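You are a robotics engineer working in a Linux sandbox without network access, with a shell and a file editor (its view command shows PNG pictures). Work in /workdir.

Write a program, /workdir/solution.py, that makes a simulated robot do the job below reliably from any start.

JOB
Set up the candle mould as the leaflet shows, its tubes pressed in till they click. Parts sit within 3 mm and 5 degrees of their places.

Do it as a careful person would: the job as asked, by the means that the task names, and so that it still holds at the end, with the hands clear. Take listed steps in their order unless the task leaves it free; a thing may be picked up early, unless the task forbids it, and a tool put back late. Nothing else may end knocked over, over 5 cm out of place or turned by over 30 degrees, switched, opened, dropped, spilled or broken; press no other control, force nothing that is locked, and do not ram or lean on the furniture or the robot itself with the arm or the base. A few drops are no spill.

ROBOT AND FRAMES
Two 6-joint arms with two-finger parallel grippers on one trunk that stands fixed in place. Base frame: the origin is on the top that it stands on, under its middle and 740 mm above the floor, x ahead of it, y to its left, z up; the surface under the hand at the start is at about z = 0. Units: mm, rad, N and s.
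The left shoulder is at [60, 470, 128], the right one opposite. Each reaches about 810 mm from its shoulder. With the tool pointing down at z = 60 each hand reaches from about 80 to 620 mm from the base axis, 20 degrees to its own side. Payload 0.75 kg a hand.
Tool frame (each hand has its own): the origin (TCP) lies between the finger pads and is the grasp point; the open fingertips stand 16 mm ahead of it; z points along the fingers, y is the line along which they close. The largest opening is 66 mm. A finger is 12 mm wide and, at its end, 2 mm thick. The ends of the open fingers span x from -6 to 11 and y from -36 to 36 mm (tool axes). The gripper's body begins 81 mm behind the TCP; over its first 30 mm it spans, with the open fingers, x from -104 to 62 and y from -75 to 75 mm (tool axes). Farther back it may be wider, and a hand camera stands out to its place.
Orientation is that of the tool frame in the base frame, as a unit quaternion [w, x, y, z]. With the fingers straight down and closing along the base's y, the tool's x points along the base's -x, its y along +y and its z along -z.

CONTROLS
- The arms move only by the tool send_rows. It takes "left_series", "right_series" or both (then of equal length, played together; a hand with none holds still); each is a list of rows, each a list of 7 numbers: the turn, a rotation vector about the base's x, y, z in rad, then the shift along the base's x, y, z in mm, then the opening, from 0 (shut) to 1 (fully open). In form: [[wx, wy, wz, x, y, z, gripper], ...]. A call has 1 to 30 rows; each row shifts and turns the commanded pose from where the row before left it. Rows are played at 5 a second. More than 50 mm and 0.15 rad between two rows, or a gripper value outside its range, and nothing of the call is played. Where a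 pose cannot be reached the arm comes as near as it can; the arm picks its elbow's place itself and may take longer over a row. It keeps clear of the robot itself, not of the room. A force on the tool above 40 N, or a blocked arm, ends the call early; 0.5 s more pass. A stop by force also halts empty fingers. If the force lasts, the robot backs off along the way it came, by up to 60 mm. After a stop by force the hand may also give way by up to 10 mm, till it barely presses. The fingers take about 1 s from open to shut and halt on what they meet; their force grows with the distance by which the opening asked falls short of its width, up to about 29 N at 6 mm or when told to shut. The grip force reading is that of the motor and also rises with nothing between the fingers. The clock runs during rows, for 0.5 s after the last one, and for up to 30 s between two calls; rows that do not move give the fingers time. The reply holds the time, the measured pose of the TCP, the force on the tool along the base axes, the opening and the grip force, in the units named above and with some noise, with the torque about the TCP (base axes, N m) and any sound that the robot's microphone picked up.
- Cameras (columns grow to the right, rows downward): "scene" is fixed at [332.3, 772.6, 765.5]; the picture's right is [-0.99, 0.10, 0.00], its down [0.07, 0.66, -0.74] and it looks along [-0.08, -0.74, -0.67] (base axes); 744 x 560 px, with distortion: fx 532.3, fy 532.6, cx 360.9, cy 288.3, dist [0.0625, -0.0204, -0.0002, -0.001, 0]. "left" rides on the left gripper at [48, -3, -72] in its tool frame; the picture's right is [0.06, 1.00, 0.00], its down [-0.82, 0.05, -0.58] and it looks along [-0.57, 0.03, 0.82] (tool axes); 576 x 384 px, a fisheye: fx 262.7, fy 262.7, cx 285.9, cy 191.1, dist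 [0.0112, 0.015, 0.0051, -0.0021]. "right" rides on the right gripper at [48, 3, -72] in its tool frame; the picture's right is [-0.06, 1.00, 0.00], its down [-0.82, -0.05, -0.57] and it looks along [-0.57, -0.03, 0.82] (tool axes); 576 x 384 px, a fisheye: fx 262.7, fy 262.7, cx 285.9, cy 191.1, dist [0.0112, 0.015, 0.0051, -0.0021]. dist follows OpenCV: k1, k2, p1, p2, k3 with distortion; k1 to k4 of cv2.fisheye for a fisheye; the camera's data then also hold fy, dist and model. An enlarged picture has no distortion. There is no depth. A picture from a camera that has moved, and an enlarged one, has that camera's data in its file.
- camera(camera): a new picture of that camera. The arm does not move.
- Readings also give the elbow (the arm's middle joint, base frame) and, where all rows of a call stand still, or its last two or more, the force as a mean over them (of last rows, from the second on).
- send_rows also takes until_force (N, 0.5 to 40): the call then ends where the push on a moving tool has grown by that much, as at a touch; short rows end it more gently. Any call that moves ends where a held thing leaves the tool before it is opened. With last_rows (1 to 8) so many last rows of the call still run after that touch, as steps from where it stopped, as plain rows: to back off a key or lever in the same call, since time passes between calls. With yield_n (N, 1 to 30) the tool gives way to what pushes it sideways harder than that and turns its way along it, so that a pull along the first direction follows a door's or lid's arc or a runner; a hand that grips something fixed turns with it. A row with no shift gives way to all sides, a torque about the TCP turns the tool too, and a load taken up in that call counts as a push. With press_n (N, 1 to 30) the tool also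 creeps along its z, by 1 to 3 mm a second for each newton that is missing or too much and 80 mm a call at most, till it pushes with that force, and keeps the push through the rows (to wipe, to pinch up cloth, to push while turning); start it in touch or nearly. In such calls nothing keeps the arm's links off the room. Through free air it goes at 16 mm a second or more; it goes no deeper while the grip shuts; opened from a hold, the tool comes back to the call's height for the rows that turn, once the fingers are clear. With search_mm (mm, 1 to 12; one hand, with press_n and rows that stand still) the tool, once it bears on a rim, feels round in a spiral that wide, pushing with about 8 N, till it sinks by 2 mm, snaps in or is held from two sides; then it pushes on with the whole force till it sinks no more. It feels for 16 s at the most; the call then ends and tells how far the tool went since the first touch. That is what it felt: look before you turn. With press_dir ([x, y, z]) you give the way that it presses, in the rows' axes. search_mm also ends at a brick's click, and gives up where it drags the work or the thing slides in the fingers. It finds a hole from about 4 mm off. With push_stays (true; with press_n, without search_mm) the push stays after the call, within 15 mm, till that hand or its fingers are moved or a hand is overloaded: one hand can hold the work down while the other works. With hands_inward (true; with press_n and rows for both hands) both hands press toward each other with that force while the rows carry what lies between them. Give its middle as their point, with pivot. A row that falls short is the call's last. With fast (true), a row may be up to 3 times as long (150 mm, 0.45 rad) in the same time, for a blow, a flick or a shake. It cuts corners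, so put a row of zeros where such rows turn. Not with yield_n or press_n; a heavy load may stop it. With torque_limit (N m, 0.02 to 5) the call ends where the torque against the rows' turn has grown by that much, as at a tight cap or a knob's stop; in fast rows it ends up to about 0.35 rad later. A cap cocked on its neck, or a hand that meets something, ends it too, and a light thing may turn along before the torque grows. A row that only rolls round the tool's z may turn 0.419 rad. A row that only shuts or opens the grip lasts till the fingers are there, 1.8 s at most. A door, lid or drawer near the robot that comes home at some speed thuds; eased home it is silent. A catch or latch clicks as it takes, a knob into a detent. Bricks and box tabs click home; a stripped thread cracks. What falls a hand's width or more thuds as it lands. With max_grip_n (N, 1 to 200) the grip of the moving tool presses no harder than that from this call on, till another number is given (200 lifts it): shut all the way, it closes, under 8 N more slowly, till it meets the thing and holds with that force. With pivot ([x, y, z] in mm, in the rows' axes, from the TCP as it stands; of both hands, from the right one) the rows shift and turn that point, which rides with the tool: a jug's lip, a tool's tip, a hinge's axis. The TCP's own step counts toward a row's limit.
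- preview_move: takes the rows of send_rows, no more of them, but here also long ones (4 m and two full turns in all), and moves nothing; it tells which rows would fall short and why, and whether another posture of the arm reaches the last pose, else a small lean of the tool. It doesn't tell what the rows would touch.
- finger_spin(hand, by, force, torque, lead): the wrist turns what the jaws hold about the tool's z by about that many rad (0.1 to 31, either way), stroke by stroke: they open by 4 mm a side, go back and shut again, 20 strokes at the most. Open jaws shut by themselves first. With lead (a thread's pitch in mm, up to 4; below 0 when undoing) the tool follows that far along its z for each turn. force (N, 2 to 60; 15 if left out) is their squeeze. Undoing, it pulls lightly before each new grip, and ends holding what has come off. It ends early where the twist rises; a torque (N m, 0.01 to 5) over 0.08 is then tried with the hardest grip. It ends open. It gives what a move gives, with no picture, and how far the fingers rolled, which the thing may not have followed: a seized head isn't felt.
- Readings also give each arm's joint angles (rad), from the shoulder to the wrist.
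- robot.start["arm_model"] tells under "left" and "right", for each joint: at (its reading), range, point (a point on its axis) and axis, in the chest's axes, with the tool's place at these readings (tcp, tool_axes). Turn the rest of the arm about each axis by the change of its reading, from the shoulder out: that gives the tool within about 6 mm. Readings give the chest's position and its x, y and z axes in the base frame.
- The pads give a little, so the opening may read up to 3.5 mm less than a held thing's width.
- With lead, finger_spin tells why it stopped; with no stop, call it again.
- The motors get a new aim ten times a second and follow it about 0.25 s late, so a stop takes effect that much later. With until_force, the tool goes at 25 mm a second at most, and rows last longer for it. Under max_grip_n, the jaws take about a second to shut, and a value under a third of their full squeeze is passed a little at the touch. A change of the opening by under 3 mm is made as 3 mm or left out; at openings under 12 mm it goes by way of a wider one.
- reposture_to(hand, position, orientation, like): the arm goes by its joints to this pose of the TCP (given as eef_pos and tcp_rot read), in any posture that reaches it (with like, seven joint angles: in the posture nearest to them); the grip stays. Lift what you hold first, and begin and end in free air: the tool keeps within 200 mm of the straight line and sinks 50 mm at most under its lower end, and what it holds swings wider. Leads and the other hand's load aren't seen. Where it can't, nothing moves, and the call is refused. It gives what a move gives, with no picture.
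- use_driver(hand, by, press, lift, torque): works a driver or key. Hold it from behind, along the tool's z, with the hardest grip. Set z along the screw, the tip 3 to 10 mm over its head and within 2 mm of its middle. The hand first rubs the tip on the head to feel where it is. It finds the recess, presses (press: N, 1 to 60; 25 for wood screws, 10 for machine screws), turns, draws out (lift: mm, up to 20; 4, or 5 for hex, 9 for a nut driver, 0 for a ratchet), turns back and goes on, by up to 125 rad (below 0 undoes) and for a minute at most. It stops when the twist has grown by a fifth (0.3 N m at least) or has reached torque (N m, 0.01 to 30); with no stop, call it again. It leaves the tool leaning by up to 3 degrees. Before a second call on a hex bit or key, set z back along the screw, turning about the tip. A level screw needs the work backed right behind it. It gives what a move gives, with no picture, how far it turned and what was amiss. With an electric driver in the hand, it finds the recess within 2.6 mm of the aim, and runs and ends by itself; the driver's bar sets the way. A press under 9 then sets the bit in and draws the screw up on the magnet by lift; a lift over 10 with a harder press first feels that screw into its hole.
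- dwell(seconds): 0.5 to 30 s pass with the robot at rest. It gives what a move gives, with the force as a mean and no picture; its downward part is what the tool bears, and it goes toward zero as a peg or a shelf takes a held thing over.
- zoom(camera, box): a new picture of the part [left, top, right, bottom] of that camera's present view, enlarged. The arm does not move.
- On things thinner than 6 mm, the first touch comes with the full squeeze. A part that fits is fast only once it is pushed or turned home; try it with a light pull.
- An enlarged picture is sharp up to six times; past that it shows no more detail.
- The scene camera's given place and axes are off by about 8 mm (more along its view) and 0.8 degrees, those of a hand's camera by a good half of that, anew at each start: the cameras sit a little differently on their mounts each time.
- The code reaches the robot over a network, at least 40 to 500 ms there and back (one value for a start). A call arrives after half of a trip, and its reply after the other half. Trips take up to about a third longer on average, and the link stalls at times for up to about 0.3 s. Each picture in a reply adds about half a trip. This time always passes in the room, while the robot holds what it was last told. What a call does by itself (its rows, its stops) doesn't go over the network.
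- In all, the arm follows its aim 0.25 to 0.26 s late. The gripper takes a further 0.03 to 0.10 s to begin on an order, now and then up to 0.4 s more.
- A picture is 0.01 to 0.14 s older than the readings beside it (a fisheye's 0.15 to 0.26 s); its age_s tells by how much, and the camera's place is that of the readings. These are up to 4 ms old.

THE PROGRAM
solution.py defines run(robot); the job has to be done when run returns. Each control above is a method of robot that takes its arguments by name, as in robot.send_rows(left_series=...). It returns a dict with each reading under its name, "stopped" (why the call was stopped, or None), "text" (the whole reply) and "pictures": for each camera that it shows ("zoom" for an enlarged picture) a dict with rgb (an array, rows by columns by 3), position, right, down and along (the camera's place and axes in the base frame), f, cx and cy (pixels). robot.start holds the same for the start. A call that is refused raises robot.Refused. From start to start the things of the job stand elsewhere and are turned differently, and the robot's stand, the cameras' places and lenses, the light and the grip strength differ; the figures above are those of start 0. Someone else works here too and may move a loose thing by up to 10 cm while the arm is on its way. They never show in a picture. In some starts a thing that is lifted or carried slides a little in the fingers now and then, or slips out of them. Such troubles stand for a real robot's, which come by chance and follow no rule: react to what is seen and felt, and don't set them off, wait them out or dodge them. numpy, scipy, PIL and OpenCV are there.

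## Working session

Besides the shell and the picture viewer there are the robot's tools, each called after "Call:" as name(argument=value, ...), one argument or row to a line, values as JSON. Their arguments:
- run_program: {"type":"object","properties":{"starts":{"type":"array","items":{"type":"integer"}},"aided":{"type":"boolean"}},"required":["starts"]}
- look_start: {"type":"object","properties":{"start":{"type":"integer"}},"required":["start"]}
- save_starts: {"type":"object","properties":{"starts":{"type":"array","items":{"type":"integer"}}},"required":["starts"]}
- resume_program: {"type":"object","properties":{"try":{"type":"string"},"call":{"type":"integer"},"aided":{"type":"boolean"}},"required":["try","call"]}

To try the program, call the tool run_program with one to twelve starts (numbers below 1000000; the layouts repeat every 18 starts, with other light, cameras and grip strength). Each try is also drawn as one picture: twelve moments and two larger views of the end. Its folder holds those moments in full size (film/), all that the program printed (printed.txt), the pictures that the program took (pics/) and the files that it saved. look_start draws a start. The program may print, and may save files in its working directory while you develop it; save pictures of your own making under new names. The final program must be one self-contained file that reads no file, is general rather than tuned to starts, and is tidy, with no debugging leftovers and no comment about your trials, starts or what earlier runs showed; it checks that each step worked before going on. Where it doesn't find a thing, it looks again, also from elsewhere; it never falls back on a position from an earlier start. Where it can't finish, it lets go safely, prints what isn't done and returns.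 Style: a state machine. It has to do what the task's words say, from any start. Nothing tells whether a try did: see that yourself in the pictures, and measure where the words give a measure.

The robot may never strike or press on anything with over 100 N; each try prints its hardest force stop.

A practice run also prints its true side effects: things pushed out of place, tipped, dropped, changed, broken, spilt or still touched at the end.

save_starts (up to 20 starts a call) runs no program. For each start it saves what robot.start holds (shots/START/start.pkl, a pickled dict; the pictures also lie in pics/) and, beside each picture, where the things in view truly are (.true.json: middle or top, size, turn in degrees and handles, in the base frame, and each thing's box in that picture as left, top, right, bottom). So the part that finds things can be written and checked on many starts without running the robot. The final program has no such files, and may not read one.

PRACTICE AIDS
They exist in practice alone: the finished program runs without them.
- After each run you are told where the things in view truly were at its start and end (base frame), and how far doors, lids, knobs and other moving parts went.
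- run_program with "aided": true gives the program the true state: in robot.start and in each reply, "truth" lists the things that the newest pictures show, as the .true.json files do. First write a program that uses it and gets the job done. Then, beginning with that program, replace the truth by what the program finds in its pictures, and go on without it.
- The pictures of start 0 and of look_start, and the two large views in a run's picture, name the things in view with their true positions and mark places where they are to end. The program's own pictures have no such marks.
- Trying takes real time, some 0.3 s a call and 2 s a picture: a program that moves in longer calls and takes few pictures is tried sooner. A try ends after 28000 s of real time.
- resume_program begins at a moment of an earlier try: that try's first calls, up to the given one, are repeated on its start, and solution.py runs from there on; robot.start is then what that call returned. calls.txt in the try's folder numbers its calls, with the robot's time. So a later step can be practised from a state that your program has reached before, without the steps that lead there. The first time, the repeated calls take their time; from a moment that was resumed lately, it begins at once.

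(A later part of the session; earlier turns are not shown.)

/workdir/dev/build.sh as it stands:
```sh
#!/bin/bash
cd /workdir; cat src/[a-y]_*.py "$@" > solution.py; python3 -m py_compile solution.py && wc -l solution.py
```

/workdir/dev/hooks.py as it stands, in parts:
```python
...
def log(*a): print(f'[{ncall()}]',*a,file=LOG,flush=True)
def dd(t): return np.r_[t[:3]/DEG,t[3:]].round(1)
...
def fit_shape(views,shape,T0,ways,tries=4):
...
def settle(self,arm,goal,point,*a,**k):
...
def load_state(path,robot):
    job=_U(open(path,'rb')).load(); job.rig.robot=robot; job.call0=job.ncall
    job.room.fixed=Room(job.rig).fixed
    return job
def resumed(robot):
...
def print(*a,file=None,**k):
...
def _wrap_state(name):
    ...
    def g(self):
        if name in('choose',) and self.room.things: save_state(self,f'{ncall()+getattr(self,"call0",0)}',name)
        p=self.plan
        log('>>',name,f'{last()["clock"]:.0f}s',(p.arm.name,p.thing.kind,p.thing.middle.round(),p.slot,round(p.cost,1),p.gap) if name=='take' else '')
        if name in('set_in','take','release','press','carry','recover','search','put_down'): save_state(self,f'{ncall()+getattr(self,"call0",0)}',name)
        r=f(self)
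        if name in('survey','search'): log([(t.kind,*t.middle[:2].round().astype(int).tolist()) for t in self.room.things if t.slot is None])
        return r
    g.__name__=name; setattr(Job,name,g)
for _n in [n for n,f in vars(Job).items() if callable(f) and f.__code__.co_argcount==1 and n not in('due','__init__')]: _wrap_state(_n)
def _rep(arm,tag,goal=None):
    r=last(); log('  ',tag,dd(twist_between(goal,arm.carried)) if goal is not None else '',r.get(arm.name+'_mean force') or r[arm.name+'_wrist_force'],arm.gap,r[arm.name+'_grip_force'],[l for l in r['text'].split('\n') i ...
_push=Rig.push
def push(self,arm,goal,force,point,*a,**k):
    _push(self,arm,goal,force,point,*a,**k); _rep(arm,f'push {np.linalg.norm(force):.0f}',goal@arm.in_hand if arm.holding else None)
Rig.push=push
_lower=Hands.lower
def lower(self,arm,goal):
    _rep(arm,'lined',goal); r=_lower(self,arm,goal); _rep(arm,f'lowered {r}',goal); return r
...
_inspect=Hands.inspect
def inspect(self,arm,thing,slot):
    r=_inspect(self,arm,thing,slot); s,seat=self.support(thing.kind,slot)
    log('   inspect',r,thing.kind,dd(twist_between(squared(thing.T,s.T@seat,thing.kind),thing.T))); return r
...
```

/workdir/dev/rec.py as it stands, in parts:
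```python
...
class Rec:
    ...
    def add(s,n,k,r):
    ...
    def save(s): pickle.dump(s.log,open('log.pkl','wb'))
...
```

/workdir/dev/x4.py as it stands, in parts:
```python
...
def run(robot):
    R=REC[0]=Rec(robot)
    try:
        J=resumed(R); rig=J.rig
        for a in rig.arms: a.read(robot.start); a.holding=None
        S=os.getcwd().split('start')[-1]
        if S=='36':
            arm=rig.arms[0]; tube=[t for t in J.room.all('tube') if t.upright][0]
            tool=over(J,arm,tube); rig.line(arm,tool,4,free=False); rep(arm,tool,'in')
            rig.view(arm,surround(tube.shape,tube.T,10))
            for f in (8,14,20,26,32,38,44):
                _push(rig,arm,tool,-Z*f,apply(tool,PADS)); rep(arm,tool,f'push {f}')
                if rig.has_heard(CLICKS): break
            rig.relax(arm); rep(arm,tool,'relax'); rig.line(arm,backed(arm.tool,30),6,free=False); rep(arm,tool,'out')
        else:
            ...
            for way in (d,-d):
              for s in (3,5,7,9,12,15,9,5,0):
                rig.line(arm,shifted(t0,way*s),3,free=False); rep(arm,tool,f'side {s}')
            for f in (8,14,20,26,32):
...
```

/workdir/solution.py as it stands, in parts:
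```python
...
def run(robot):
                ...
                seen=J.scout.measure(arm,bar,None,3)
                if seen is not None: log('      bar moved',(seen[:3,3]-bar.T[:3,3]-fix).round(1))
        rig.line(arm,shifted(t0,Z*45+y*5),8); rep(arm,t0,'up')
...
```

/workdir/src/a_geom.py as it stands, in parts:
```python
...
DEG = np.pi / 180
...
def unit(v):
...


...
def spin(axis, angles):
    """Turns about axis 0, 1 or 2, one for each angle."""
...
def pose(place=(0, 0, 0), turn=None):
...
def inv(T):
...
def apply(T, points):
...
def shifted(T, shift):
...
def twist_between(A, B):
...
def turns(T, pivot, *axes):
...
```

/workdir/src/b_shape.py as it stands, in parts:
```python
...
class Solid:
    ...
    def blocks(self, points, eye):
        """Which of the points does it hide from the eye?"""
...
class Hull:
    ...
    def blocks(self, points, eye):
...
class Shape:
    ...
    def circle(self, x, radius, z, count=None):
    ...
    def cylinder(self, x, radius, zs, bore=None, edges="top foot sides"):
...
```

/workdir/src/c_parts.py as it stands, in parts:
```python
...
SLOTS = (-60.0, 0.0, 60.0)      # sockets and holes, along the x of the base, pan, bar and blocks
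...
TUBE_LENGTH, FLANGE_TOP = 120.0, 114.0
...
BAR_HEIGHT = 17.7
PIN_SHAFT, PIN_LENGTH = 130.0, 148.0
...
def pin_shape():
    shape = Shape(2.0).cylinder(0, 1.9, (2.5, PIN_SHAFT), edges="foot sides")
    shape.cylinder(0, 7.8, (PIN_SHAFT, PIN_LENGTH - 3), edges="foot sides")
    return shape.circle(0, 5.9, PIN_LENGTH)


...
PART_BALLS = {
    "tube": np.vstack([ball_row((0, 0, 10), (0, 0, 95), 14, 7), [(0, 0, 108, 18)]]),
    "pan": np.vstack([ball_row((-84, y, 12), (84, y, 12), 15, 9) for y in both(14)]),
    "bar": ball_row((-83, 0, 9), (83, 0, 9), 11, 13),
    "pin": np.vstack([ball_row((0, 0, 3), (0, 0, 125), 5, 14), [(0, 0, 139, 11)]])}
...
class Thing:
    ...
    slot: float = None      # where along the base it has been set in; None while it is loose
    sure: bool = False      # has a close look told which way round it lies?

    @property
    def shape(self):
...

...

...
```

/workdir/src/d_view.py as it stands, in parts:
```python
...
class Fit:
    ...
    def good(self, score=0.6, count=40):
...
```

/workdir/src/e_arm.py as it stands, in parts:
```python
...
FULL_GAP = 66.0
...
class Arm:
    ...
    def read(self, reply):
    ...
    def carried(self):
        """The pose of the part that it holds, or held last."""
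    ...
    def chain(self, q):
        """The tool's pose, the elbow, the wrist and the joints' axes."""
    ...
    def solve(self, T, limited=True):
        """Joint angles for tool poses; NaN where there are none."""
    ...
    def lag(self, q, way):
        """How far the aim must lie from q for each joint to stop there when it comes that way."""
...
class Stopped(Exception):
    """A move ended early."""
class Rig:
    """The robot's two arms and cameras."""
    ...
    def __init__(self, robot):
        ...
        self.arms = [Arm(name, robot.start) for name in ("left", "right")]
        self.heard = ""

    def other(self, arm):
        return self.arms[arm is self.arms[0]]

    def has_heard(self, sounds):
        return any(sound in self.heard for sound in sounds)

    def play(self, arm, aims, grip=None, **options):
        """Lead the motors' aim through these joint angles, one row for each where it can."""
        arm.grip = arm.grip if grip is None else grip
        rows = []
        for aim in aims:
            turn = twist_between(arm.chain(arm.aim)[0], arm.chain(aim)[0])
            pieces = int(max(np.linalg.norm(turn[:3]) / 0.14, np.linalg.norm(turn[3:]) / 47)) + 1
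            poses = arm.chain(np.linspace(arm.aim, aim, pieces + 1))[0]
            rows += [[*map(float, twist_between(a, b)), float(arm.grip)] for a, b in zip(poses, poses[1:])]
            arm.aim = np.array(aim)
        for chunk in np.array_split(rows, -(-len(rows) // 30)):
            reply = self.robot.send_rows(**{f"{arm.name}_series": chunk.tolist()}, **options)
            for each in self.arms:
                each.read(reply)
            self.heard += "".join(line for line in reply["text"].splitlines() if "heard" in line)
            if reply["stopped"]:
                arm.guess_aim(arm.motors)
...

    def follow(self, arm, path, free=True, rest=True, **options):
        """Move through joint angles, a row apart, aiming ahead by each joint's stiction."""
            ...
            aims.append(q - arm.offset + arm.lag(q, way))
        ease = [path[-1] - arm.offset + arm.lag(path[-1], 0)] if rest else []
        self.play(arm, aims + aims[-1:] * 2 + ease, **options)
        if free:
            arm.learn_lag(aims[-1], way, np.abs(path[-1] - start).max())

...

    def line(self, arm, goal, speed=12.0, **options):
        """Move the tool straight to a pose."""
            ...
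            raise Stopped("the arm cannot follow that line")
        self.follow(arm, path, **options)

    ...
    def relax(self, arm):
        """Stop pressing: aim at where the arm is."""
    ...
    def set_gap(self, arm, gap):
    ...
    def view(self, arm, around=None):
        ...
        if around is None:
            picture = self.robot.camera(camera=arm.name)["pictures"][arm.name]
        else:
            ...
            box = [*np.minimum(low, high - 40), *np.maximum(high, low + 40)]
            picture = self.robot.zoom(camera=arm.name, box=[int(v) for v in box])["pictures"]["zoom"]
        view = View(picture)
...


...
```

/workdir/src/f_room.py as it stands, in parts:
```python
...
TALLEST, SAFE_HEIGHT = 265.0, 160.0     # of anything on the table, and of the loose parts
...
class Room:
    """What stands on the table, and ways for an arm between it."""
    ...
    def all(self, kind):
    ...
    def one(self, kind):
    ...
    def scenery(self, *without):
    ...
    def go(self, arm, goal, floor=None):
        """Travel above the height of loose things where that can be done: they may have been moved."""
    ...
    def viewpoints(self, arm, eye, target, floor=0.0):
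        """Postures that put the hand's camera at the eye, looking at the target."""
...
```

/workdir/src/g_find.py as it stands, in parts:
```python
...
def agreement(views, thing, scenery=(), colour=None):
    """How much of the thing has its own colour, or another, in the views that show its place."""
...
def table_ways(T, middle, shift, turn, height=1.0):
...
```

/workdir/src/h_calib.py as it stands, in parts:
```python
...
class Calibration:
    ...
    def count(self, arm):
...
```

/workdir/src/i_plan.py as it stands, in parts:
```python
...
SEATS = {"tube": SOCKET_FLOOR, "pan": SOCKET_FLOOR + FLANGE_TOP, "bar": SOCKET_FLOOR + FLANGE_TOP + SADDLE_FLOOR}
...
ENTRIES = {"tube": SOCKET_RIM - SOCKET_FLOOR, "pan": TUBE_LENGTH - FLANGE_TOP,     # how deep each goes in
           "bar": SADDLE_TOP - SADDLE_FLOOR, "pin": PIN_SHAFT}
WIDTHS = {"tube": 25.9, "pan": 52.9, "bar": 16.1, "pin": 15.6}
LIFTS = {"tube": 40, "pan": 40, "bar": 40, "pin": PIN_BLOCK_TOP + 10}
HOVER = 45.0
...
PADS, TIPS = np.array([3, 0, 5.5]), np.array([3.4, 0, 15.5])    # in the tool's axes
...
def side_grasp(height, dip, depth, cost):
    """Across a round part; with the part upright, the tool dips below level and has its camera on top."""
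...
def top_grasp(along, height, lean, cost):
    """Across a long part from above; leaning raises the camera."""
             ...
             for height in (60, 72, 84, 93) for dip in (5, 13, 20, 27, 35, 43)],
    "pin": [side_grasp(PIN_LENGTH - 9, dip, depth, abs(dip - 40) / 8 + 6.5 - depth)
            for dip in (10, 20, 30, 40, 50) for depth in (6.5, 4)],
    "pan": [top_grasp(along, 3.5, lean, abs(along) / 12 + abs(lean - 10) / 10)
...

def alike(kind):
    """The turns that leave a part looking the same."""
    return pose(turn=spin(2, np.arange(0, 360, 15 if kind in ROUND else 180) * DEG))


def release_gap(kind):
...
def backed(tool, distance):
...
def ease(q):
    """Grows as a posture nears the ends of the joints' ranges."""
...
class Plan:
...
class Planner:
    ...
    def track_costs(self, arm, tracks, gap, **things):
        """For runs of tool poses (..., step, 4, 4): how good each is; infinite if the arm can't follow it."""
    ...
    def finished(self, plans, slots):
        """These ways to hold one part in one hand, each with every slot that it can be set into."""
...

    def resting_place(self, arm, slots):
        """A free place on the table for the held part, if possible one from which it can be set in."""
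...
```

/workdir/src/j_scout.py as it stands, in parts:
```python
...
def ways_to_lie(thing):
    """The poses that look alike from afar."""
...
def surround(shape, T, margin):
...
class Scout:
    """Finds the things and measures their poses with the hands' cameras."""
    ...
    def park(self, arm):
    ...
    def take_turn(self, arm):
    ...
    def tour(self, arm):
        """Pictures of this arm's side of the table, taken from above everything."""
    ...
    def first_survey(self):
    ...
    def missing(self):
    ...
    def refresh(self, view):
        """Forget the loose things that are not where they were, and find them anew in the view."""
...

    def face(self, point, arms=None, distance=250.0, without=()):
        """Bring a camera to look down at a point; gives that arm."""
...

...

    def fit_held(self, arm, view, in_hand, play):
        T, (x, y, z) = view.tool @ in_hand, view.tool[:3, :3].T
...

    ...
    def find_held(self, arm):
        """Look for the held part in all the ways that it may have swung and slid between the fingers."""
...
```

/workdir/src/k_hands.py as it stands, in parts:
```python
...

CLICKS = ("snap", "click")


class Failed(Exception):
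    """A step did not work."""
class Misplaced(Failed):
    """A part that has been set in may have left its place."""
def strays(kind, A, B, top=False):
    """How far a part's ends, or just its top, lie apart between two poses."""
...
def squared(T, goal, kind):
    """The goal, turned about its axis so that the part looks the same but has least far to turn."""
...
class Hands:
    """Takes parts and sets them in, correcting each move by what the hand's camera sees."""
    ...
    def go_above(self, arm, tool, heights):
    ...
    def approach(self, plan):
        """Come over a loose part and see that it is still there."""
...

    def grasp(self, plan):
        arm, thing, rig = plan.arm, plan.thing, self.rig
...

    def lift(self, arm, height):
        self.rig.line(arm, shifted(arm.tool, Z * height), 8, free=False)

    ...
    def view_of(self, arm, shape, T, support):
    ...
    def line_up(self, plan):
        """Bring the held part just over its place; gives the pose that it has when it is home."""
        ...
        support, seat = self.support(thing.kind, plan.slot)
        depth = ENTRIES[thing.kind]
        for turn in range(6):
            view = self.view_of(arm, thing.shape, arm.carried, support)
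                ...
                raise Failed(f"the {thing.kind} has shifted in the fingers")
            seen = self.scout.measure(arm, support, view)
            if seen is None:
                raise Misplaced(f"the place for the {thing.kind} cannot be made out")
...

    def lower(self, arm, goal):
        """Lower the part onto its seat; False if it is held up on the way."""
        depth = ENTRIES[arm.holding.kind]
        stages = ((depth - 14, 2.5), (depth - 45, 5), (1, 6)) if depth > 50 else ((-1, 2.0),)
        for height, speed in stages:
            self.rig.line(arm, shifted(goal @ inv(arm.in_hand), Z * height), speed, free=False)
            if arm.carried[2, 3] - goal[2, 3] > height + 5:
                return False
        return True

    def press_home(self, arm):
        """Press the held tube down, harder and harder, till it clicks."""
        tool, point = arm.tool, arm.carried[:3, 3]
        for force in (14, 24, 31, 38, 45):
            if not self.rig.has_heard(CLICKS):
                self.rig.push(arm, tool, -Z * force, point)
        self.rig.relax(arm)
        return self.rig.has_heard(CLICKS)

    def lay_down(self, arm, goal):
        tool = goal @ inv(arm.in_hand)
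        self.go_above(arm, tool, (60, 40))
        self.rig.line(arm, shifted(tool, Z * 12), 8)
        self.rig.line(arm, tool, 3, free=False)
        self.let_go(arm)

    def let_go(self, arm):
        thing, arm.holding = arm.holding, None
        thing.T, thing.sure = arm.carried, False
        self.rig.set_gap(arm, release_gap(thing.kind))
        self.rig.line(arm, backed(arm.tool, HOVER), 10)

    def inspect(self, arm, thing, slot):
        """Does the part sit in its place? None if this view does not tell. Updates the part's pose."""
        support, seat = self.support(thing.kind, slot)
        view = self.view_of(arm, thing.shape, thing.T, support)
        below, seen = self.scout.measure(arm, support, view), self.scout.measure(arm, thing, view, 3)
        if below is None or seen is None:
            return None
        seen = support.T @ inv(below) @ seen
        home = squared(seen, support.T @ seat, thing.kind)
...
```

```bash
cd /workdir; mkdir -p bak; cp -r src bak/src_015; python3 - <<'E'
import re
def sub(f,a,b,n=1):
    s=open(f).read(); assert s.count(a)>=1,(f,a); assert n!=1 or s.count(a)==1,(f,a,s.count(a)); open(f,'w').write(s.replace(a,b))
f='src/c_parts.py'
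sub(f,'''    shape.cylinder(0, 7.8, (PIN_SHAFT, PIN_LENGTH - 3), edges="foot sides")
    return shape.circle(0, 5.9, PIN_LENGTH)''','''    shape.cylinder(0, 7.8, (PIN_SHAFT, PIN_LENGTH - 3), edges="sides")
    return shape.circle(0, 7.8, PIN_SHAFT, 48).circle(0, 5.9, PIN_LENGTH, 36)''')
sub(f,'''    sure: bool = False      # has a close look told which way round it lies?
''','''    sure: bool = False      # has a close look told which way round it lies?
    home: bool = False      # of a tube: has it been pressed home?
''')
f='src/e_arm.py'
sub(f,'''        self.heard = ""

''','''        self.heard = set()

''')
sub(f,'''    def has_heard(self, sounds):
        return any(sound in self.heard for sound in sounds)
''','''    def call(self, control, **arguments):
        try:
            reply = getattr(self.robot, control)(**arguments)
        except self.robot.Refused as refusal:
            raise Stopped(f"the robot refuses: {refusal}") from refusal
        for line in reply["text"].splitlines():
            if line.startswith("heard"):
                self.heard.update(line.replace(",", " ").split())
        return reply

    def has_heard(self, sound):
        """Has there been such a sound since this was last asked?"""
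        heard = sound in self.heard
        self.heard.discard(sound)
        return heard
''')
sub(f,'''        rows = []
        for aim in aims:
            turn = twist_between(arm.chain(arm.aim)[0], arm.chain(aim)[0])
            pieces = int(max(np.linalg.norm(turn[:3]) / 0.14, np.linalg.norm(turn[3:]) / 47)) + 1
            poses = arm.chain(np.linspace(arm.aim, aim, pieces + 1))[0]
            rows += [[*map(float, twist_between(a, b)), float(arm.grip)] for a, b in zip(poses, poses[1:])]
            arm.aim = np.array(aim)
        for chunk in np.array_split(rows, -(-len(rows) // 30)):
            reply = self.robot.send_rows(**{f"{arm.name}_series": chunk.tolist()}, **options)
            for each in self.arms:
                each.read(reply)
            self.heard += "".join(line for line in reply["text"].splitlines() if "heard" in line)
''','''        steps = []
        for last, aim in zip([arm.aim, *aims], aims):
            turn = twist_between(arm.chain(last)[0], arm.chain(aim)[0])
            pieces = int(max(np.linalg.norm(turn[:3]) / 0.14, np.linalg.norm(turn[3:]) / 47)) + 1
            steps += list(np.linspace(last, aim, pieces + 1)[1:])
        for chunk in np.array_split(steps, -(-len(steps) // 30)):
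            poses = arm.chain(np.vstack([arm.aim, chunk]))[0]
            rows = [[*map(float, twist_between(a, b)), float(arm.grip)] for a, b in zip(poses, poses[1:])]
            reply = self.call("send_rows", **{f"{arm.name}_series": rows})
            arm.aim = chunk[-1]
            for each in self.arms:
                each.read(reply)
''')
sub(f,'def play(self, arm, aims, grip=None, **options):','def play(self, arm, aims, grip=None):')
sub(f,'def follow(self, arm, path, free=True, rest=True, **options):','def follow(self, arm, path, free=True):')
sub(f,'''        ease = [path[-1] - arm.offset + arm.lag(path[-1], 0)] if rest else []
        self.play(arm, aims + aims[-1:] * 2 + ease, **options)
''','''        self.play(arm, [*aims, aims[-1], aims[-1], path[-1] - arm.offset + arm.lag(path[-1], 0)])
''')
sub(f,'def line(self, arm, goal, speed=12.0, **options):','def line(self, arm, goal, speed=12.0, free=True):')
sub(f,'self.follow(arm, path, **options)','self.follow(arm, path, free)')
sub(f,'self.robot.camera(camera=arm.name)','self.call("camera", camera=arm.name)')
sub(f,'self.robot.zoom(camera=arm.name, box=[int(v) for v in box])','self.call("zoom", camera=arm.name, box=[int(v) for v in box])')

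f='src/i_plan.py'
sub(f,'''side_grasp(PIN_LENGTH - 9, dip, depth, abs(dip - 40) / 8 + 6.5 - depth)
            for dip in (10, 20, 30, 40, 50) for depth in (6.5, 4)],''','''side_grasp(PIN_LENGTH - 9, dip, depth, cost + 6.5 - depth)
            for dip, cost in ((10, 3), (20, 1), (30, 0), (40, 1.5), (50, 10)) for depth in (6.5, 4)],''')
sub(f,'''

def alike(kind):''','''# Shut fingers bear down wedged in a tube's mouth, or with their lowest corner on a pin's head.
PRESSES = {"tube": [top_grasp(0, TUBE_LENGTH - 11, lean, abs(lean)) for lean in (0, -8, 8, -15, 15)],
           "pin": [top_grasp(-4.5 * np.sign(lean), PIN_LENGTH, lean, abs(lean) / 10)
                   for lean in (0, -15, 15, -30, 30)]}


def alike(kind):''')
sub(f,'''    def resting_place(''','''    def pressing(self, thing):
        """The best way to bear down on a part that has been set in."""
        plans = []
        for arm, press in itertools.product(self.room.rig.arms, PRESSES[thing.kind]):
            tools = alike(thing.kind) @ press.tool
            at = thing.T @ tools
            tracks = np.stack([backed(at, HOVER + 20), backed(at, HOVER / 2), at], -3)
            costs = self.track_costs(arm, tracks, 0, handled=thing)
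            costs += np.abs(np.nan_to_num(arm.solve(at)) - arm.q).sum(1)
            plans.append(Plan(costs.min() + press.cost, arm, thing, tools[costs.argmin()], 0))
        return min(plans, key=lambda plan: plan.cost)

    def resting_place(''')

f='src/j_scout.py'
s=open(f).read()
a=s.index('    def face('); b=s.index('    def fit_held(')
s=s[:a]+'''    def face(self, point, distance=250.0, without=(), times=3):
        """Bring a camera to look down at a point, from a new place each time; gives its arm."""
        options = []
        for arm in self.rig.arms:
            inward = unit((arm.shoulder - point) * (1, 1, 0))
            for far, back, aside in itertools.product((1, 1.3), (0, 0.3, 0.6), (0, -0.3, 0.3)):
                eye = point + far * distance * unit(Z + back * inward + aside * np.cross(Z, inward))
                hidden = any(shape.blocks(apply(inv(T), [point]), apply(inv(T), eye))[0]
                             for shape, T in self.room.fixed + self.room.scenery(*without))
                cost = 5 * (far + back + abs(aside)) + 20 * hidden + np.linalg.norm(point - arm.shoulder) / 60
                options += [(cost + ease(q), arm, q, eye)
                            for q in self.room.viewpoints(arm, eye, point, SAFE_HEIGHT)[::2]]
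        for _ in range(times):
            if options:
                _, arm, q, eye = min(options, key=lambda o: o[0] + np.abs(o[2] - o[1].q).sum())
                self.take_turn(arm)
                self.rig.set_gap(arm, FULL_GAP)
                self.room.go(arm, q)
                yield arm
                options = [option for option in options if np.linalg.norm(option[3] - eye) > 100]

    def search_views(self, near):
        """Pictures of the place where something was lost, then of its surroundings, then of the whole table."""
        for way in (0 * X, X, Y, -X, -Y) if near is not None else ():
            for arm in self.face(near + 150 * way, distance=320, times=1):
                yield self.rig.view(arm)
        for arm in self.rig.arms:
            yield from self.tour(arm)

    def fit(self, view, thing, T, ways, tries=4):
        parts = self.room.all("tube") + self.room.all("base") if thing.kind == "stand" else [thing]
        others = [view.fingers, *self.room.scenery(*parts, view.arm.holding)]
        if view.arm.holding not in (None, thing):
            others.append((view.arm.holding.shape, view.tool @ view.arm.in_hand))
        return fit_shape([(view, others)], thing.shape, T, ways, tries)

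    def examine(self, thing):
        """Look closely at a loose thing to learn which way round it lies."""
        for arm in self.face(thing.middle, without=[thing], times=2):
            view = self.rig.view(arm, surround(thing.shape, thing.T, 18))
            fits = [self.fit(view, thing, T, table_ways(T, thing.middle, 3.5, 4, 2)) for T in ways_to_lie(thing)]
            best = max(fits, key=lambda fit: fit.evidence)
            if best.good(0.6):
                thing.T, thing.sure = best.T, True
                break
        return thing.sure

    def measure(self, view, thing, T, tilt=0.4):
        """The pose near T of a thing close to the hand, as that hand's camera sees it, or None."""
        middle = Thing(thing.kind, T).middle
        for shift, turn, height, lean in ((2.5, 1.5, 2.5, tilt), (6, 5, 4, 3 * tilt)):
            ways = np.vstack([table_ways(T, middle, shift, turn, height),
                              turns(T, middle, X * lean * DEG, Y * lean * DEG)])
            fit = self.fit(view, thing, T, ways, 7)
            if fit.good(0.6):
                return fit.T
        return None

'''+s[b:]
open(f,'w').write(s)

f='src/k_hands.py'
s=open(f).read()
s=s.replace('''CLICKS = ("snap", "click")
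''','''CLICK, UNCLICK = "snap", "pop"      # what is heard when a tube goes home, and when it comes loose again
# A part that is held up no more than this above its seat is past the lead-in.
PAST_ENTRY = {"tube": 13.0, "pan": 3.5, "bar": 5.5, "pin": 7.0}
''')
a=s.index('    def grasp('); b=s.index('    def lift(')
s=s[:a]+'''    def close_in(self, plan, stops):
        """Bring the fingers just short of their place on a part, measuring it at each stop; gives its pose."""
        arm, thing, rig, T = plan.arm, plan.thing, self.rig, plan.thing.T
        rig.set_gap(arm, plan.gap)
        for distance in stops:
            rig.line(arm, backed(T @ plan.grasp, distance), 15)
            view = rig.view(arm, surround(thing.shape, T, 10))
            T = self.scout.measure(view, thing, T, 1.2 if thing.kind == "pin" else 0.4)
            if T is None or np.linalg.norm(Thing(thing.kind, T).middle - thing.middle) > 12:
                raise Failed(f"the {thing.kind} is not under the hand")
        rig.settle(arm, backed(T @ plan.grasp, 20), TIPS, 0.9, (T @ plan.grasp)[:3, 2])
        return T

    def grasp(self, plan):
        arm, thing, rig = plan.arm, plan.thing, self.rig
        thing.T = self.close_in(plan, (HOVER, 22))
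        tool = thing.T @ plan.grasp
        rig.line(arm, tool, 7)
        rig.settle(arm, tool, TIPS, 1.0, tool[:3, 0], 2)
        rig.set_gap(arm, 0)
        if abs(arm.gap - WIDTHS[thing.kind] + 1.5) > 4:
            raise Failed(f"the fingers missed the {thing.kind}")
        arm.holding, arm.in_hand = thing, inv(arm.tool) @ thing.T
        arm.in_hand[1, 3] -= apply(inv(arm.tool), thing.middle)[1]

'''+s[b:]
s=s.replace('''        depth = ENTRIES[thing.kind]
        for turn in range(6):''','''        depth, seen = ENTRIES[thing.kind], support.T
        for turn in range(6):''')
s=s.replace('seen = self.scout.measure(arm, support, view)\n            if seen is None','seen = self.scout.measure(view, support, seen)\n            if seen is None')
a=s.index('    def lower('); b=s.index('    def lay_down(')
s=s[:a]+'''    def lower(self, arm, goal):
        """Lower the part onto its seat; False if it is held up on the way."""
        kind = arm.holding.kind
        for height, speed in ((PIN_SHAFT - 14, 2.5), (PIN_SHAFT - 45, 5), (1, 6)) if kind == "pin" else ((0, 2),):
            self.rig.line(arm, shifted(goal @ inv(arm.in_hand), Z * height), speed, free=False)
            if arm.carried[2, 3] - goal[2, 3] > height + PAST_ENTRY[kind]:
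                return False
        return True

    def press_held(self, arm, goal):
        """Press the held tube down, harder and harder, till it clicks or the fingers slide on it."""
        self.rig.has_heard(CLICK)
        for force in (14, 24, 31, 38):
            self.rig.push(arm, goal @ inv(arm.in_hand), -Z * force, goal[:3, 3])
            clicked, height = self.rig.has_heard(CLICK), arm.carried[2, 3] - goal[2, 3]
            if clicked or not -3 < height < 6:
                break
        self.rig.relax(arm)
        if height >= 6 and not clicked:
            raise Failed("the tube sticks in the socket's mouth")
        return clicked

    def bear_down(self, plan):
        """Press on a part from above with shut fingers, as hard as any push fit needs."""
        arm, rig = plan.arm, self.rig
        self.scout.take_turn(arm)
        self.go_above(arm, backed(plan.thing.T @ plan.grasp, HOVER), (20,))
        tool = self.close_in(plan, (HOVER,)) @ plan.grasp
        rig.line(arm, tool, 4, free=False)
        for force in (12, 38):
            rig.push(arm, tool, -Z * force, apply(tool, TIPS), rows=4 + force // 6)
            borne = abs(arm.tool[2, 3] - tool[2, 3] + 2) < 6
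            if not borne:
                break
        rig.relax(arm)
        rig.line(arm, backed(arm.tool, 30), 6, free=False)
        if not borne:
            raise Misplaced(f"the fingers do not bear on the {plan.thing.kind}")

'''+s[b:]
a=s.index('    def inspect(')
s=s[:a]+'''    def inspect(self, arm, thing):
        """Does the part sit in its place? None if this view does not tell. Updates the part's pose."""
        support, seat = self.support(thing.kind, thing.slot)
        view = self.view_of(arm, thing.shape, thing.T, support)
        below = self.scout.measure(view, support, support.T)
        if below is None:
            return None
        seen = self.scout.measure(view, thing, below @ inv(support.T) @ thing.T, 1.5)
        if seen is None:
            return None
        seen = support.T @ inv(below) @ seen
        placed = squared(seen, support.T @ seat, thing.kind)
        thing.T, thing.sure = seen if strays(thing.kind, seen, placed, top=True) > 3.5 else placed, True
        return thing.T is placed
'''
open(f,'w').write(s)
E
cat > src/m_job.py <<'E'


# ------------------------------------------------------------------ the job

ORDER = (("tube", SLOTS), ("pan", (0.0,)), ("bar", (0.0,)), ("pin", SLOTS))


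class Job:
    """A state machine: each state is a method that does one step and gives the next state."""
    PATIENCE = 12   # troubles that it bears without getting any further

    def __init__(self, robot):
        self.rig = Rig(robot)
        self.room = Room(self.rig)
        self.scout, self.planner = Scout(self.rig, self.room), Planner(self.room)
        self.hands = Hands(self.rig, self.room, self.scout)
        self.plan = self.last_seen = None
        self.troubles = self.furthest = self.misfits = 0
        self.tried_grasps, self.doubt = [], False

    def run(self, state):
        while state:
            try:
                state = state()
            except (Failed, Stopped) as trouble:
                print(f"{state.__name__}: {trouble}")
                self.troubles += 1
                self.doubt |= isinstance(trouble, (Misplaced, Stopped))
                beyond = self.troubles - self.PATIENCE
                state = self.recover if beyond < 0 else self.give_up if beyond < 4 else self.report

    def seated(self, *kinds):
        return [thing for thing in self.room.things if thing.slot is not None and thing.kind in kinds]

    def due(self):
        """The kind of part whose turn it is, and its empty places."""
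        for kind, slots in ORDER:
            empty = [slot for slot in slots if all(thing.slot != slot for thing in self.seated(kind))]
            if empty:
                return kind, empty
        return None, []

    def unpressed(self):
        """A tube that is tipped a little comes loose with a sound, which doesn't tell which one it was."""
        if self.rig.has_heard(UNCLICK):
            for tube in self.seated("tube"):
                tube.home = False
        return sorted((tube for tube in self.seated("tube") if not tube.home), key=lambda tube: tube.slot)

    def lose(self, thing):
        self.last_seen = thing.middle * (1, 1, 0)
        if thing in self.room.things:
            self.room.things.remove(thing)

    def survey(self):
        if not self.scout.first_survey():
            raise Failed("the base cannot be found")
        return self.choose

    def choose(self):
        self.plan, (kind, slots) = None, self.due()
        if self.doubt:
            return self.check
        if len(self.seated(*PART_BALLS)) > self.furthest:
            self.furthest, self.troubles = len(self.seated(*PART_BALLS)), 0
        if self.unpressed() and not (kind and self.seated("pan")):
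            return self.press_down
        if kind is None:
            return self.finish
        loose = [thing for thing in self.room.all(kind) if thing.slot is None]
        if len(loose) < len(slots):
            return self.search
        for thing in loose:
            if not thing.sure and not (kind == "pin" and thing.upright) and not self.scout.examine(thing):
                self.lose(thing)
                raise Failed(f"the {kind} is not where it was")
        plans = [plan for thing in loose for plan in self.planner.plans(thing, slots)]
        if not plans:
            loose[0].sure = False
            raise Failed(f"no hand can take the {kind}")
        self.plan = min(plans, key=lambda plan: plan.cost + 12 * sum(
            np.abs(twist_between(tool, plan.thing.T @ plan.grasp) / (0.2, 0.2, 0.2, 9, 9, 9)).max() < 1
            for tool in self.tried_grasps))
        return self.take

    def search(self):
        kind = self.due()[0]
        for view in self.scout.search_views(self.last_seen):
            self.scout.refresh(view)
            if self.scout.missing()[kind] <= 0:
                return self.choose
        raise Misplaced(f"a {kind} cannot be found")

    def take(self):
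        plan, self.misfits = self.plan, 0
        self.tried_grasps.append(plan.thing.T @ plan.grasp)
        self.hands.approach(plan)
        self.hands.grasp(plan)
        self.hands.lift(plan.arm, LIFTS[plan.thing.kind])
        return self.carry

    def carry(self):
        arm, thing = self.plan.arm, self.plan.thing
        if self.misfits > 4:
            return self.put_down
        if not self.scout.find_held(arm):
            self.misfits += 2
            self.scout.park(arm)
            raise Failed(f"the {thing.kind} cannot be made out in the hand")
        held = replace(self.plan, grasp=inv(arm.in_hand))
        plans = self.planner.finished([held], self.due()[1])
        if not plans:
            return self.put_down
        self.plan = min(plans, key=lambda plan: plan.cost + 3 * (plan.slot != held.slot))
        self.misfits += 1
        self.hands.go_above(arm, shifted(self.plan.goal @ held.grasp, Z * ENTRIES[thing.kind]), (35, 22))
        return self.set_in

    def set_in(self):
        plan = self.plan
        plan.goal = self.hands.line_up(plan)
        if not self.hands.lower(plan.arm, plan.goal):
            raise Failed(f"the {plan.thing.kind} does not go in")
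        return self.press if plan.thing.kind == "tube" else self.release

    def press(self):
        self.plan.thing.home = self.hands.press_held(self.plan.arm, self.plan.goal)
        return self.release

    def release(self):
        plan, self.plan = self.plan, None
        plan.thing.slot = plan.slot
        self.hands.let_go(plan.arm)
        self.doubt |= not self.hands.inspect(plan.arm, plan.thing) or self.due()[0] is None
        return self.choose

    def press_down(self):
        """Press a tube home from above: directly, or through its pin, the bar and the pan."""
        tube = self.unpressed()[0]
        top = next((pin for pin in self.seated("pin") if pin.slot == tube.slot), tube)
        plan = self.planner.pressing(top)
        if not np.isfinite(plan.cost):
            raise Misplaced(f"no hand can press on the {top.kind}")
        self.hands.bear_down(plan)
        tube.home = True
        if self.rig.has_heard(UNCLICK):
            self.rig.heard.add(UNCLICK)
            raise Failed("a tube has come loose")
        return self.choose

    def check(self):
        """Look over the mould: its parts may have left their places, and a lost one may have fallen in."""
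        kind, slots = self.due()
        unproven = self.seated("pan", "bar", "pin") or self.seated("tube")
        lost = [Thing(kind, self.planner.seat(kind, slot), slot) for slot in slots if self.scout.missing()[kind] > 0]
        seen = set()
        top = apply(self.room.one("base").T, Z * SEATS["pan"])
        for arm in self.scout.face(top, without=self.room.things):
            view = self.rig.view(arm) if lost else None
            fallen = [thing for thing in lost if agreement([view], thing, self.room.scenery()) > 0.45][:1]
            self.room.things += fallen
            unproven, lost = unproven + fallen, []
            verdicts = {thing: self.hands.inspect(arm, thing) for thing in unproven}
            seen.update(thing for thing in unproven if verdicts[thing] is not None)
            unproven = [thing for thing in unproven if not verdicts[thing]]
            if not unproven:
                break
        self.doubt = False
        for thing in unproven:
            thing.slot, thing.home = None, False
            if thing not in seen:
                self.lose(thing)
        if unproven:
            raise Failed(f"the {unproven[0].kind} does not sit in its place")
        return self.choose

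    def put_down(self):
        arm = self.plan.arm
        goal = self.planner.resting_place(arm, self.due()[1])
        if goal is None:
            self.scout.park(arm)
            raise Failed(f"the {arm.holding.kind} cannot be laid down")
        self.hands.lay_down(arm, goal)
        self.troubles += 1
        return self.choose if self.troubles < self.PATIENCE else self.give_up

    def recover(self):
        """Get the hand clear after a trouble, and go on with what it still holds."""
        if not self.plan:
            return self.choose if self.room.things else self.survey
        arm, thing = self.plan.arm, self.plan.thing
        if arm.holding and arm.gap > 2.5:
            above = SEATS[thing.kind] + ENTRIES[thing.kind] + 20 - arm.carried[2, 3]
            near = self.plan.slot is not None and np.linalg.norm((arm.carried - self.plan.goal)[:2, 3]) < 30
            if near and above > 0:
                self.hands.lift(arm, above)
            return self.carry
        if arm.holding:
            thing.T, arm.holding, self.doubt = arm.carried, None, True
            self.rig.call("dwell", seconds=2)
        self.rig.set_gap(arm, release_gap(thing.kind))
        if np.linalg.norm(arm.tool[:3, 3] - thing.middle) < 110:
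            self.rig.line(arm, backed(arm.tool, 30), 10)
        self.lose(thing)
        return self.choose

    def give_up(self):
        if self.plan and self.plan.arm.holding:
            return self.put_down if self.recover() == self.carry else self.finish
        return self.finish

    def finish(self):
        for arm in sorted(self.rig.arms, key=lambda arm: abs(arm.tool[1, 3])):
            self.scout.park(arm)
        return self.choose if self.troubles < self.PATIENCE and self.unpressed() else self.report

    def report(self):
        undone = [f"{len(slots) - len(self.seated(kind))} {kind}(s) not set in"
                  for kind, slots in ORDER if len(self.seated(kind)) < len(slots)]
        undone += [f"{len(self.unpressed())} tube(s) not pressed home"] * bool(self.unpressed())
        print("Not done: " + ", ".join(undone) if undone else "The candle mould is set up.")


def run(robot):
    job = Job(robot)
    job.run(job.survey)
E
python3 - <<'E'
s=open('/workdir/dev/hooks.py').read()
s=s.replace("not in('due','__init__')","not in('due','__init__','unpressed','seated')")
s=s.replace('''def inspect(self,arm,thing,slot):
    r=_inspect(self,arm,thing,slot); s,seat=self.support(thing.kind,slot)''','''def inspect(self,arm,thing):
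    r=_inspect(self,arm,thing); s,seat=self.support(thing.kind,thing.slot)''')
s=s.replace("if name in('set_in','take','release','press','carry','recover','search','put_down')","if name in('set_in','take','release','press','carry','recover','search','put_down','press_down','check')")
s=s.replace("    job.room.fixed=Room(job.rig).fixed\n","""    job.room.fixed=Room(job.rig).fixed; job.rig.heard=job.rig.heard if isinstance(job.rig.heard,set) else set()
    for k,v in dict(furthest=0,tried_grasps=[]).items(): job.__dict__.setdefault(k,v)
    for t in job.room.things: t.__dict__.setdefault('home',t.slot is not None)
""")
s=s.replace("_rep(arm,f'push {np.linalg.norm(force):.0f}',goal@arm.in_hand if arm.holding else None)","_rep(arm,f'push {np.linalg.norm(force):.0f} {dd(twist_between(goal,arm.tool))}')")
open('/workdir/dev/hooks.py','w').write(s)
E
dev/build.sh dev/hooks.py
```

```text
2211 solution.py
```

```bash
cd /workdir; python3 - <<'E'
s=open('src/m_job.py').read()
s=s.replace('''        if self.rig.has_heard(UNCLICK):
            self.rig.heard.add(UNCLICK)
            raise Failed("a tube has come loose")''','''        if tube in self.unpressed():
            raise Failed("a tube has come loose")''')
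open('src/m_job.py','w').write(s)
E
cat > dev/x5.py <<'E'
def rep(arm,tool,tag):
    r=last(); log('  ',tag,dd(twist_between(tool,arm.tool)),r.get(arm.name+'_mean force') or r[arm.name+'_wrist_force'],[l for l in r['text'].split('\n') if 'heard' in l])
def run(robot):
    R=REC[0]=Rec(robot)
    try:
        J=resumed(R); rig=J.rig
        for a in rig.arms: a.read(robot.start); a.holding=None
        J.run(J.choose)
        arm=rig.arms[0]; bar=J.room.one('bar'); J.scout.take_turn(arm); rig.set_gap(arm,0); B=J.room.one('base').T
        s=30*np.sign(B[1,0]); y=B[:3,1]
        at=B@pose((s,0,SEATS['bar']+BAR_HEIGHT-5))@alike('bar')@pose(turn=spin(1,np.pi))@pose(-TIPS)
        c=J.planner.track_costs(arm,np.stack([backed(at,80),backed(at,60)],-3),0); log(c); t0=shifted(at[c.argmin()],y*(8.05+5))
        J.hands.go_above(arm,backed(t0,50),(20,0)); rig.line(arm,backed(t0,30),10)
        def see(T): return J.scout.measure(rig.view(arm,surround(bar.shape,bar.T,10)),bar,T,1.5)
        b0=see(bar.T); t0=shifted(t0,b0[:3,3]-bar.T[:3,3]); rig.line(arm,shifted(t0,y*3),6); b0=seen=see(b0)
        for s in (0,2,3,4,5,6,7,8,9,10,11,12,6,-3):
            rig.line(arm,shifted(t0,-y*s),2,free=False); rep(arm,t0,f'side {s}')
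            n=see(seen)
            if n is not None: seen=n; log('      bar moved',dd(twist_between(b0,seen)))
        rig.line(arm,shifted(t0,Z*45+y*5),8); rep(arm,t0,'up')
        J.run(J.choose)
    except Exception: log(traceback.format_exc())
    finally: R.save()
E
dev/build.sh dev/hooks.py dev/x5.py
```

```text
2233 solution.py
```

Call:
resume_program(
  try="015_start47",
  call=480,
)

```text
start 47: the program ran to its end; ended at 1209 s after 84 calls; force stops 0; side effects: none; picture: runs/021_start47/film.png
truly, at the start (base frame, mm): pouring pan middle [272.0, -362.0, 13.0], turned 150.0 degrees; wick bar middle [409.0, -190.0, 9.0], turned 62.0 degrees; wick pin middle [316.0, 352.0, 79.0], turned -79.0 degrees; wick pin middle [328.0, 293.0, 79.0], turned -79.0 degrees; wick pin middle [339.0, 235.0, 79.0], turned -79.0 degrees; mould tube middle [401.0, 8.0, 14.0], turned -105.0 degrees; mould tube middle [223.0, 121.0, 60.0], turned 147.0 degrees; mould tube middle [448.0, 142.0, 14.0], turned 154.0 degrees; pin block middle [326.0, 294.0, 25.0], turned -79.0 degrees; tube block middle [230.0, 270.0, 11.0], turned -90.0 degrees; leaflet middle [662.0, -68.0, 133.0], turned -90.0 degrees
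truly, at the end (base frame, mm): pouring pan middle [260.0, 0.0, 147.0], turned -90.0 degrees; wick bar middle [261.0, -1.0, 158.0], turned -90.0 degrees; wick pin middle [260.0, -1.0, 111.0], turned -47.0 degrees; wick pin middle [260.0, 59.0, 111.0], turned -37.0 degrees; wick pin middle [260.0, -61.0, 111.0], turned -90.0 degrees; mould tube middle [260.0, 0.0, 80.0], turned 16.0 degrees; mould tube middle [260.0, -60.0, 80.0], turned 133.0 degrees; mould tube middle [260.0, 60.0, 80.0], turned -16.0 degrees; pin block middle [326.0, 294.0, 25.0], turned -79.0 degrees; tube block middle [230.0, 270.0, 11.0], turned -90.0 degrees
The candle mould is set up.
The candle mould is set up.
```

```bash
cd /workdir; grep -v -E "settle|measure bar" runs/021_start47/out.txt | cut -c1-170 
```

```text
[0] >> choose 1060s 
[0] >> check 1060s 
[3]    fit2 measure pin 0.88 n76 m0.51 [-1.   0.8  0.  -2.8 -2.6  1.7]
[3]    inspect True pin [0. 0. 0. 0. 0. 0.]
[4]    fit4 measure pin 0.90 n73 m0.51 [-0.4  0.2 -0.  -1.2 -2.8  1.1]
[4]    inspect True pin [0. 0. 0. 0. 0. 0.]
[5]    fit5 measure stand 0.92 n156 m0.68 [-0.4  0.5 -0.  -0.4  1.3  2.3]
[5]    fit6 measure pan 0.89 n592 m0.68 [ 0.6  0.1  0.2 -0.9  0.   0.7]
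[5]    inspect True pan [0. 0. 0. 0. 0. 0.]
[6]    fit7 measure pan 0.90 n591 m0.68 [ 0.2  0.4  0.1 -0.1  2.2  3. ]
[6]    inspect False bar [ 0.7 -0.6  0.1 -0.7  1.1  3.1]
[8]    fit9 measure pan 0.88 n563 m0.66 [ 0.1 -0.4 -0.1  0.5  2.1  3.6]
[8]    inspect True bar [0. 0. 0. 0. 0. 0.]
[8] >> choose 1071s 
[8] >> take 1071s ('left', 'pin', array([341., 236., 145.]), -60.0, np.float64(16.1), np.float64(35.6))
[14]    fit11 measure pin 0.97 n150 m0.71 [-0.2  1.3 -0.  -2.3 -0.5  0.3]
[16]    fit12 measure pin 0.97 n147 m0.69 [ 0.   0.1 -0.  -0.1  0.   0. ]
[20] >> carry 1098s 
[21]    fit13 measure_held pin 0.92 n191 m0.65 [-0.5 -0.1  0.1  0.7 -1.3  0.4]
[22] >> set_in 1104s 
[23]    fit14 measure_held pin 0.93 n189 m0.64 [ 0.2  0.  -0.1 -0.1  0.6 -1.1]
[28]    fit16 measure_held pin 0.87 n189 m0.60 [-0.  -0.   0.   0.1 -0.   0. ]
[28]    lined [  0.1  -0.1   0.    0.1  -0.3 133.5] [-0.6, -3.1, 0.2] 14.3 24.0 []
[31]    lowered True [ 0.1 -0.1  0.2 -0.1 -0.3  0.8] [0.1, -7.7, 0.1] 14.3 23.9 []
[31] >> release 1121s 
[34]    fit19 measure pin 0.97 n77 m0.53 [-0.1  0.3 -0.  -1.4 -1.1 -5.6]
[34]    inspect True pin [0. 0. 0. 0. 0. 0.]
[34] >> choose 1125s 
[34] >> check 1125s 
[37]    fit21 measure pin 0.86 n36 m0.36 [-0.  -0.  -0.  -0.4  0.2  0. ]
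[37]    fit22 measure pin 0.86 n36 m0.36 [-0.   0.   0.  -0.5  0.2  0.1]
[37]    inspect None pin [0. 0. 0. 0. 0. 0.]
[38]    fit24 measure pin 0.88 n76 m0.50 [-0.4  0.3  0.  -1.3  0.3  5.9]
[38]    inspect False pin [-0.4  0.4 -0.  -1.3  0.3  5.9]
[39]    fit26 measure pin 0.92 n76 m0.50 [ 0.3  0.4 -0.  -1.6 -0.9  4.7]
[39]    inspect False pin [ 0.3  0.4  0.  -1.6 -0.9  4.7]
[40]    fit27 measure stand 0.92 n212 m0.70 [-0.1 -0.3  0.1  2.1  1.4 -1.1]
[40]    fit28 measure pan 0.91 n514 m0.72 [-0.1  1.  -0.1 -1.2 -0.3  3.6]
[40]    inspect False pan [-0.1  1.  -0.  -1.2 -0.3  3.6]
[41]    fit29 measure pan 0.91 n514 m0.72 [-0.  -0.1  0.1  1.5  1.7 -0.9]
[41]    inspect True bar [0. 0. 0. 0. 0. 0.]
[43]    fit32 measure pin 0.90 n77 m0.49 [-0.1  0.9  0.  -3.5  0.5  3.4]
[43]    inspect True pin [0. 0. 0. 0. 0. 0.]
[44]    fit34 measure pin 0.99 n76 m0.54 [ 0.2  0.2 -0.  -2.   0.3  0.5]
[44]    inspect True pin [0. 0. 0. 0. 0. 0.]
[45]    fit36 measure pin 0.94 n78 m0.51 [ 0.1  0.3  0.  -2.1  0.6  1.5]
[45]    inspect True pin [0. 0. 0. 0. 0. 0.]
[46]    fit37 measure stand 0.66 n369 m0.50 [ 0.  -0.5  0.3 -0.3  1.6  1. ]
[46]    fit38 measure pan 0.88 n567 m0.63 [-0.4  1.2 -0.2  1.9  0.7 -2.2]
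[46]    inspect True pan [0. 0. 0. 0. 0. 0.]
[46] >> choose 1138s 
[46] >> finish 1138s 
[48] >> report 1154s 
[48] PRINT The candle mould is set up.
[49] [2.4  2.65]
[55]    side 0 [-0.  -0.   0.  -0.4  1.  -0.7] [1.0, -1.0, -0.6] []
[56]       bar moved [-0.2  1.  -0.  -0.   0.3 -0.8]
[57]    side 2 [ 0.3 -0.   0.   0.8  1.3 -0.2] [-1.1, 2.8, -1.1] []
[58]       bar moved [-0.3  1.7 -0.  -0.   0.3 -1.8]
[59]    side 3 [ 0.  -0.1  0.   1.9 -0.2  0. ] [-0.1, -0.3, -1.1] []
[60]       bar moved [-0.2  2.2 -0.  -0.1  0.3 -2.2]
[61]    side 4 [ 0.   0.  -0.1  3.  -0.1  0.1] [-0.7, 0.2, -1.4] []
[62]       bar moved [-0.3  2.9 -0.1  0.   0.3 -3.2]
[63]    side 5 [-0.1  0.  -0.3  4.4  0.2  0.2] [0.2, 0.0, 0.8] []
[64]       bar moved [-0.4  3.7 -0.1  0.1  0.3 -3.8]
[65]    side 6 [-0.  -0.   0.   4.8  0.   0.2] [1.0, -4.2, 1.2] []
[66]       bar moved [-0.9  4.  -0.4  0.4  0.1 -4.3]
[67]    side 7 [-0.  -0.  -0.3  5.4 -0.4  0.3] [3.3, -7.2, 4.9] []
[68]       bar moved [-0.7  3.8 -0.5  0.9  0.4 -4.2]
[69]    side 8 [ 0.1 -0.1 -0.1  6.1  0.3  0.5] [1.6, -2.9, 0.7] []
[70]       bar moved [-0.7  3.9 -0.6  1.2  0.2 -3.9]
[71]    side 9 [-0.1  0.  -0.5  6.8 -0.3  0.6] [1.6, -3.1, 1.4] []
[72]       bar moved [-1.2  4.  -0.7  2.   0.1 -4.1]
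[73]    side 10 [-0.3  0.  -0.1  8.5 -0.4  0.4] [2.9, -7.4, 3.1] []
[74]       bar moved [-1.3  4.2 -0.6  3.5  0.1 -3.6]
[75]    side 11 [ 0.1  0.1 -0.3  9.3  0.6  0.9] [-0.6, -0.8, 0.7] []
[76]       bar moved [-1.2  4.2 -0.4  4.4 -0.  -3.1]
[77]    side 12 [-0.3 -0.1  0.  11.4  0.2  0.7] [1.0, -0.5, 0.0] []
[78]       bar moved [-1.   4.2 -0.3  6.6  0.1 -1.9]
[79]    side 6 [-0.  -0.   0.   5.8  1.4 -0.6] [-0.3, 0.7, -0.7] []
[80]       bar moved [-0.9  3.6 -0.3  2.   0.5 -4. ]
[81]    side -3 [-0.1 -0.   0.  -2.9 -0.8 -1.5] [4.3, -9.1, 2.6] []
[82]       bar moved [-0.5  4.  -0.2  2.   0.6 -4.3]
[83]    up [ 0.2 -0.1  0.2 -4.9  0.7 45.2] [0.2, 0.5, -0.9] []
[83] >> choose 1203s 
[83] >> finish 1203s 
[84] >> report 1209s 
[84] PRINT The candle mould is set up.
```

```bash
cd /workdir; python3 - <<'E'
s=open('src/k_hands.py').read()
s=s.replace("depth, seen = ENTRIES[thing.kind], support.T","depth = ENTRIES[thing.kind]").replace("self.scout.measure(view, support, seen)","self.scout.measure(view, support, support.T)")
open('src/k_hands.py','w').write(s)
E
ls runs/021_start47/state_*
cat > dev/x5.py <<'E'
def rep(arm,tool,tag):
    r=last(); log('  ',tag,dd(twist_between(tool,arm.tool))[3:],r.get(arm.name+'_mean force') or r[arm.name+'_wrist_force'],[l for l in r['text'].split('\n') if 'heard' in l])
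def run(robot):
    R=REC[0]=Rec(robot)
    try:
        J=resumed(R); rig=J.rig; J.doubt=False
        for a in rig.arms: a.read(robot.start); a.holding=None
        def press():
            rig.heard.add('pop'); J.run(J.choose)
        press()
        arm=rig.arms[0]; bar=J.room.one('bar'); B=J.room.one('base').T
        sg=np.sign(B[1,0])
        for y,pt,steps in ((B[:3,1],(30*sg,8.05+5,SEATS['bar']+BAR_HEIGHT-5),(0,2,4,6,8,10,12,14,16,10,4,-3)),(B[:3,0]*sg,((94.7+5)*sg,0,SEATS['pan']+20),(0,1,2,3,4,5,6,7,8,10,4,-3))):
            J.scout.take_turn(arm); rig.set_gap(arm,0)
            at=B@pose(pt)@alike('bar')@pose(turn=spin(1,np.pi))@pose(-TIPS)
            c=J.planner.track_costs(arm,np.stack([backed(at,80),backed(at,60)],-3),0); t0=at[c.argmin()]
            J.hands.go_above(arm,backed(t0,50),(20,0)); rig.line(arm,backed(t0,40),10)
            pan=J.room.one('pan'); b0=J.scout.measure(rig.view(arm,surround(pan.shape,pan.T,10)),pan,pan.T); t0=shifted(t0,b0[:3,3]-pan.T[:3,3]); rig.line(arm,shifted(t0,y*3),6)
            for s in steps:
                rig.line(arm,shifted(t0,-y*s),2,free=False); rep(arm,t0,f'side {s}')
                n=J.scout.measure(rig.view(arm,surround(pan.shape,pan.T,10)),pan,shifted(b0,-y*max(s-5,0)),2)
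                if n is not None: log('      pan moved',dd(twist_between(b0,n)))
            rig.line(arm,shifted(t0,Z*55+y*5),8); rep(arm,t0,'up')
            press()
    except Exception: log(traceback.format_exc())
    finally: R.save()
E
dev/build.sh dev/hooks.py dev/x5.py; echo /workdir/runs/021_start47/state_526.pkl > tmp/resume_47; tail -3 runs/021_start47/calls.txt
```

```text
runs/021_start47/state_480.pkl
runs/021_start47/state_488.pkl
runs/021_start47/state_500.pkl
runs/021_start47/state_502.pkl
runs/021_start47/state_511.pkl
runs/021_start47/state_514.pkl
runs/021_start47/state_526.pkl
runs/021_start47/state_563.pkl
2236 solution.py
562 1199.8 s zoom
563 1202.7 s send_rows
564 1209.3 s send_rows
```

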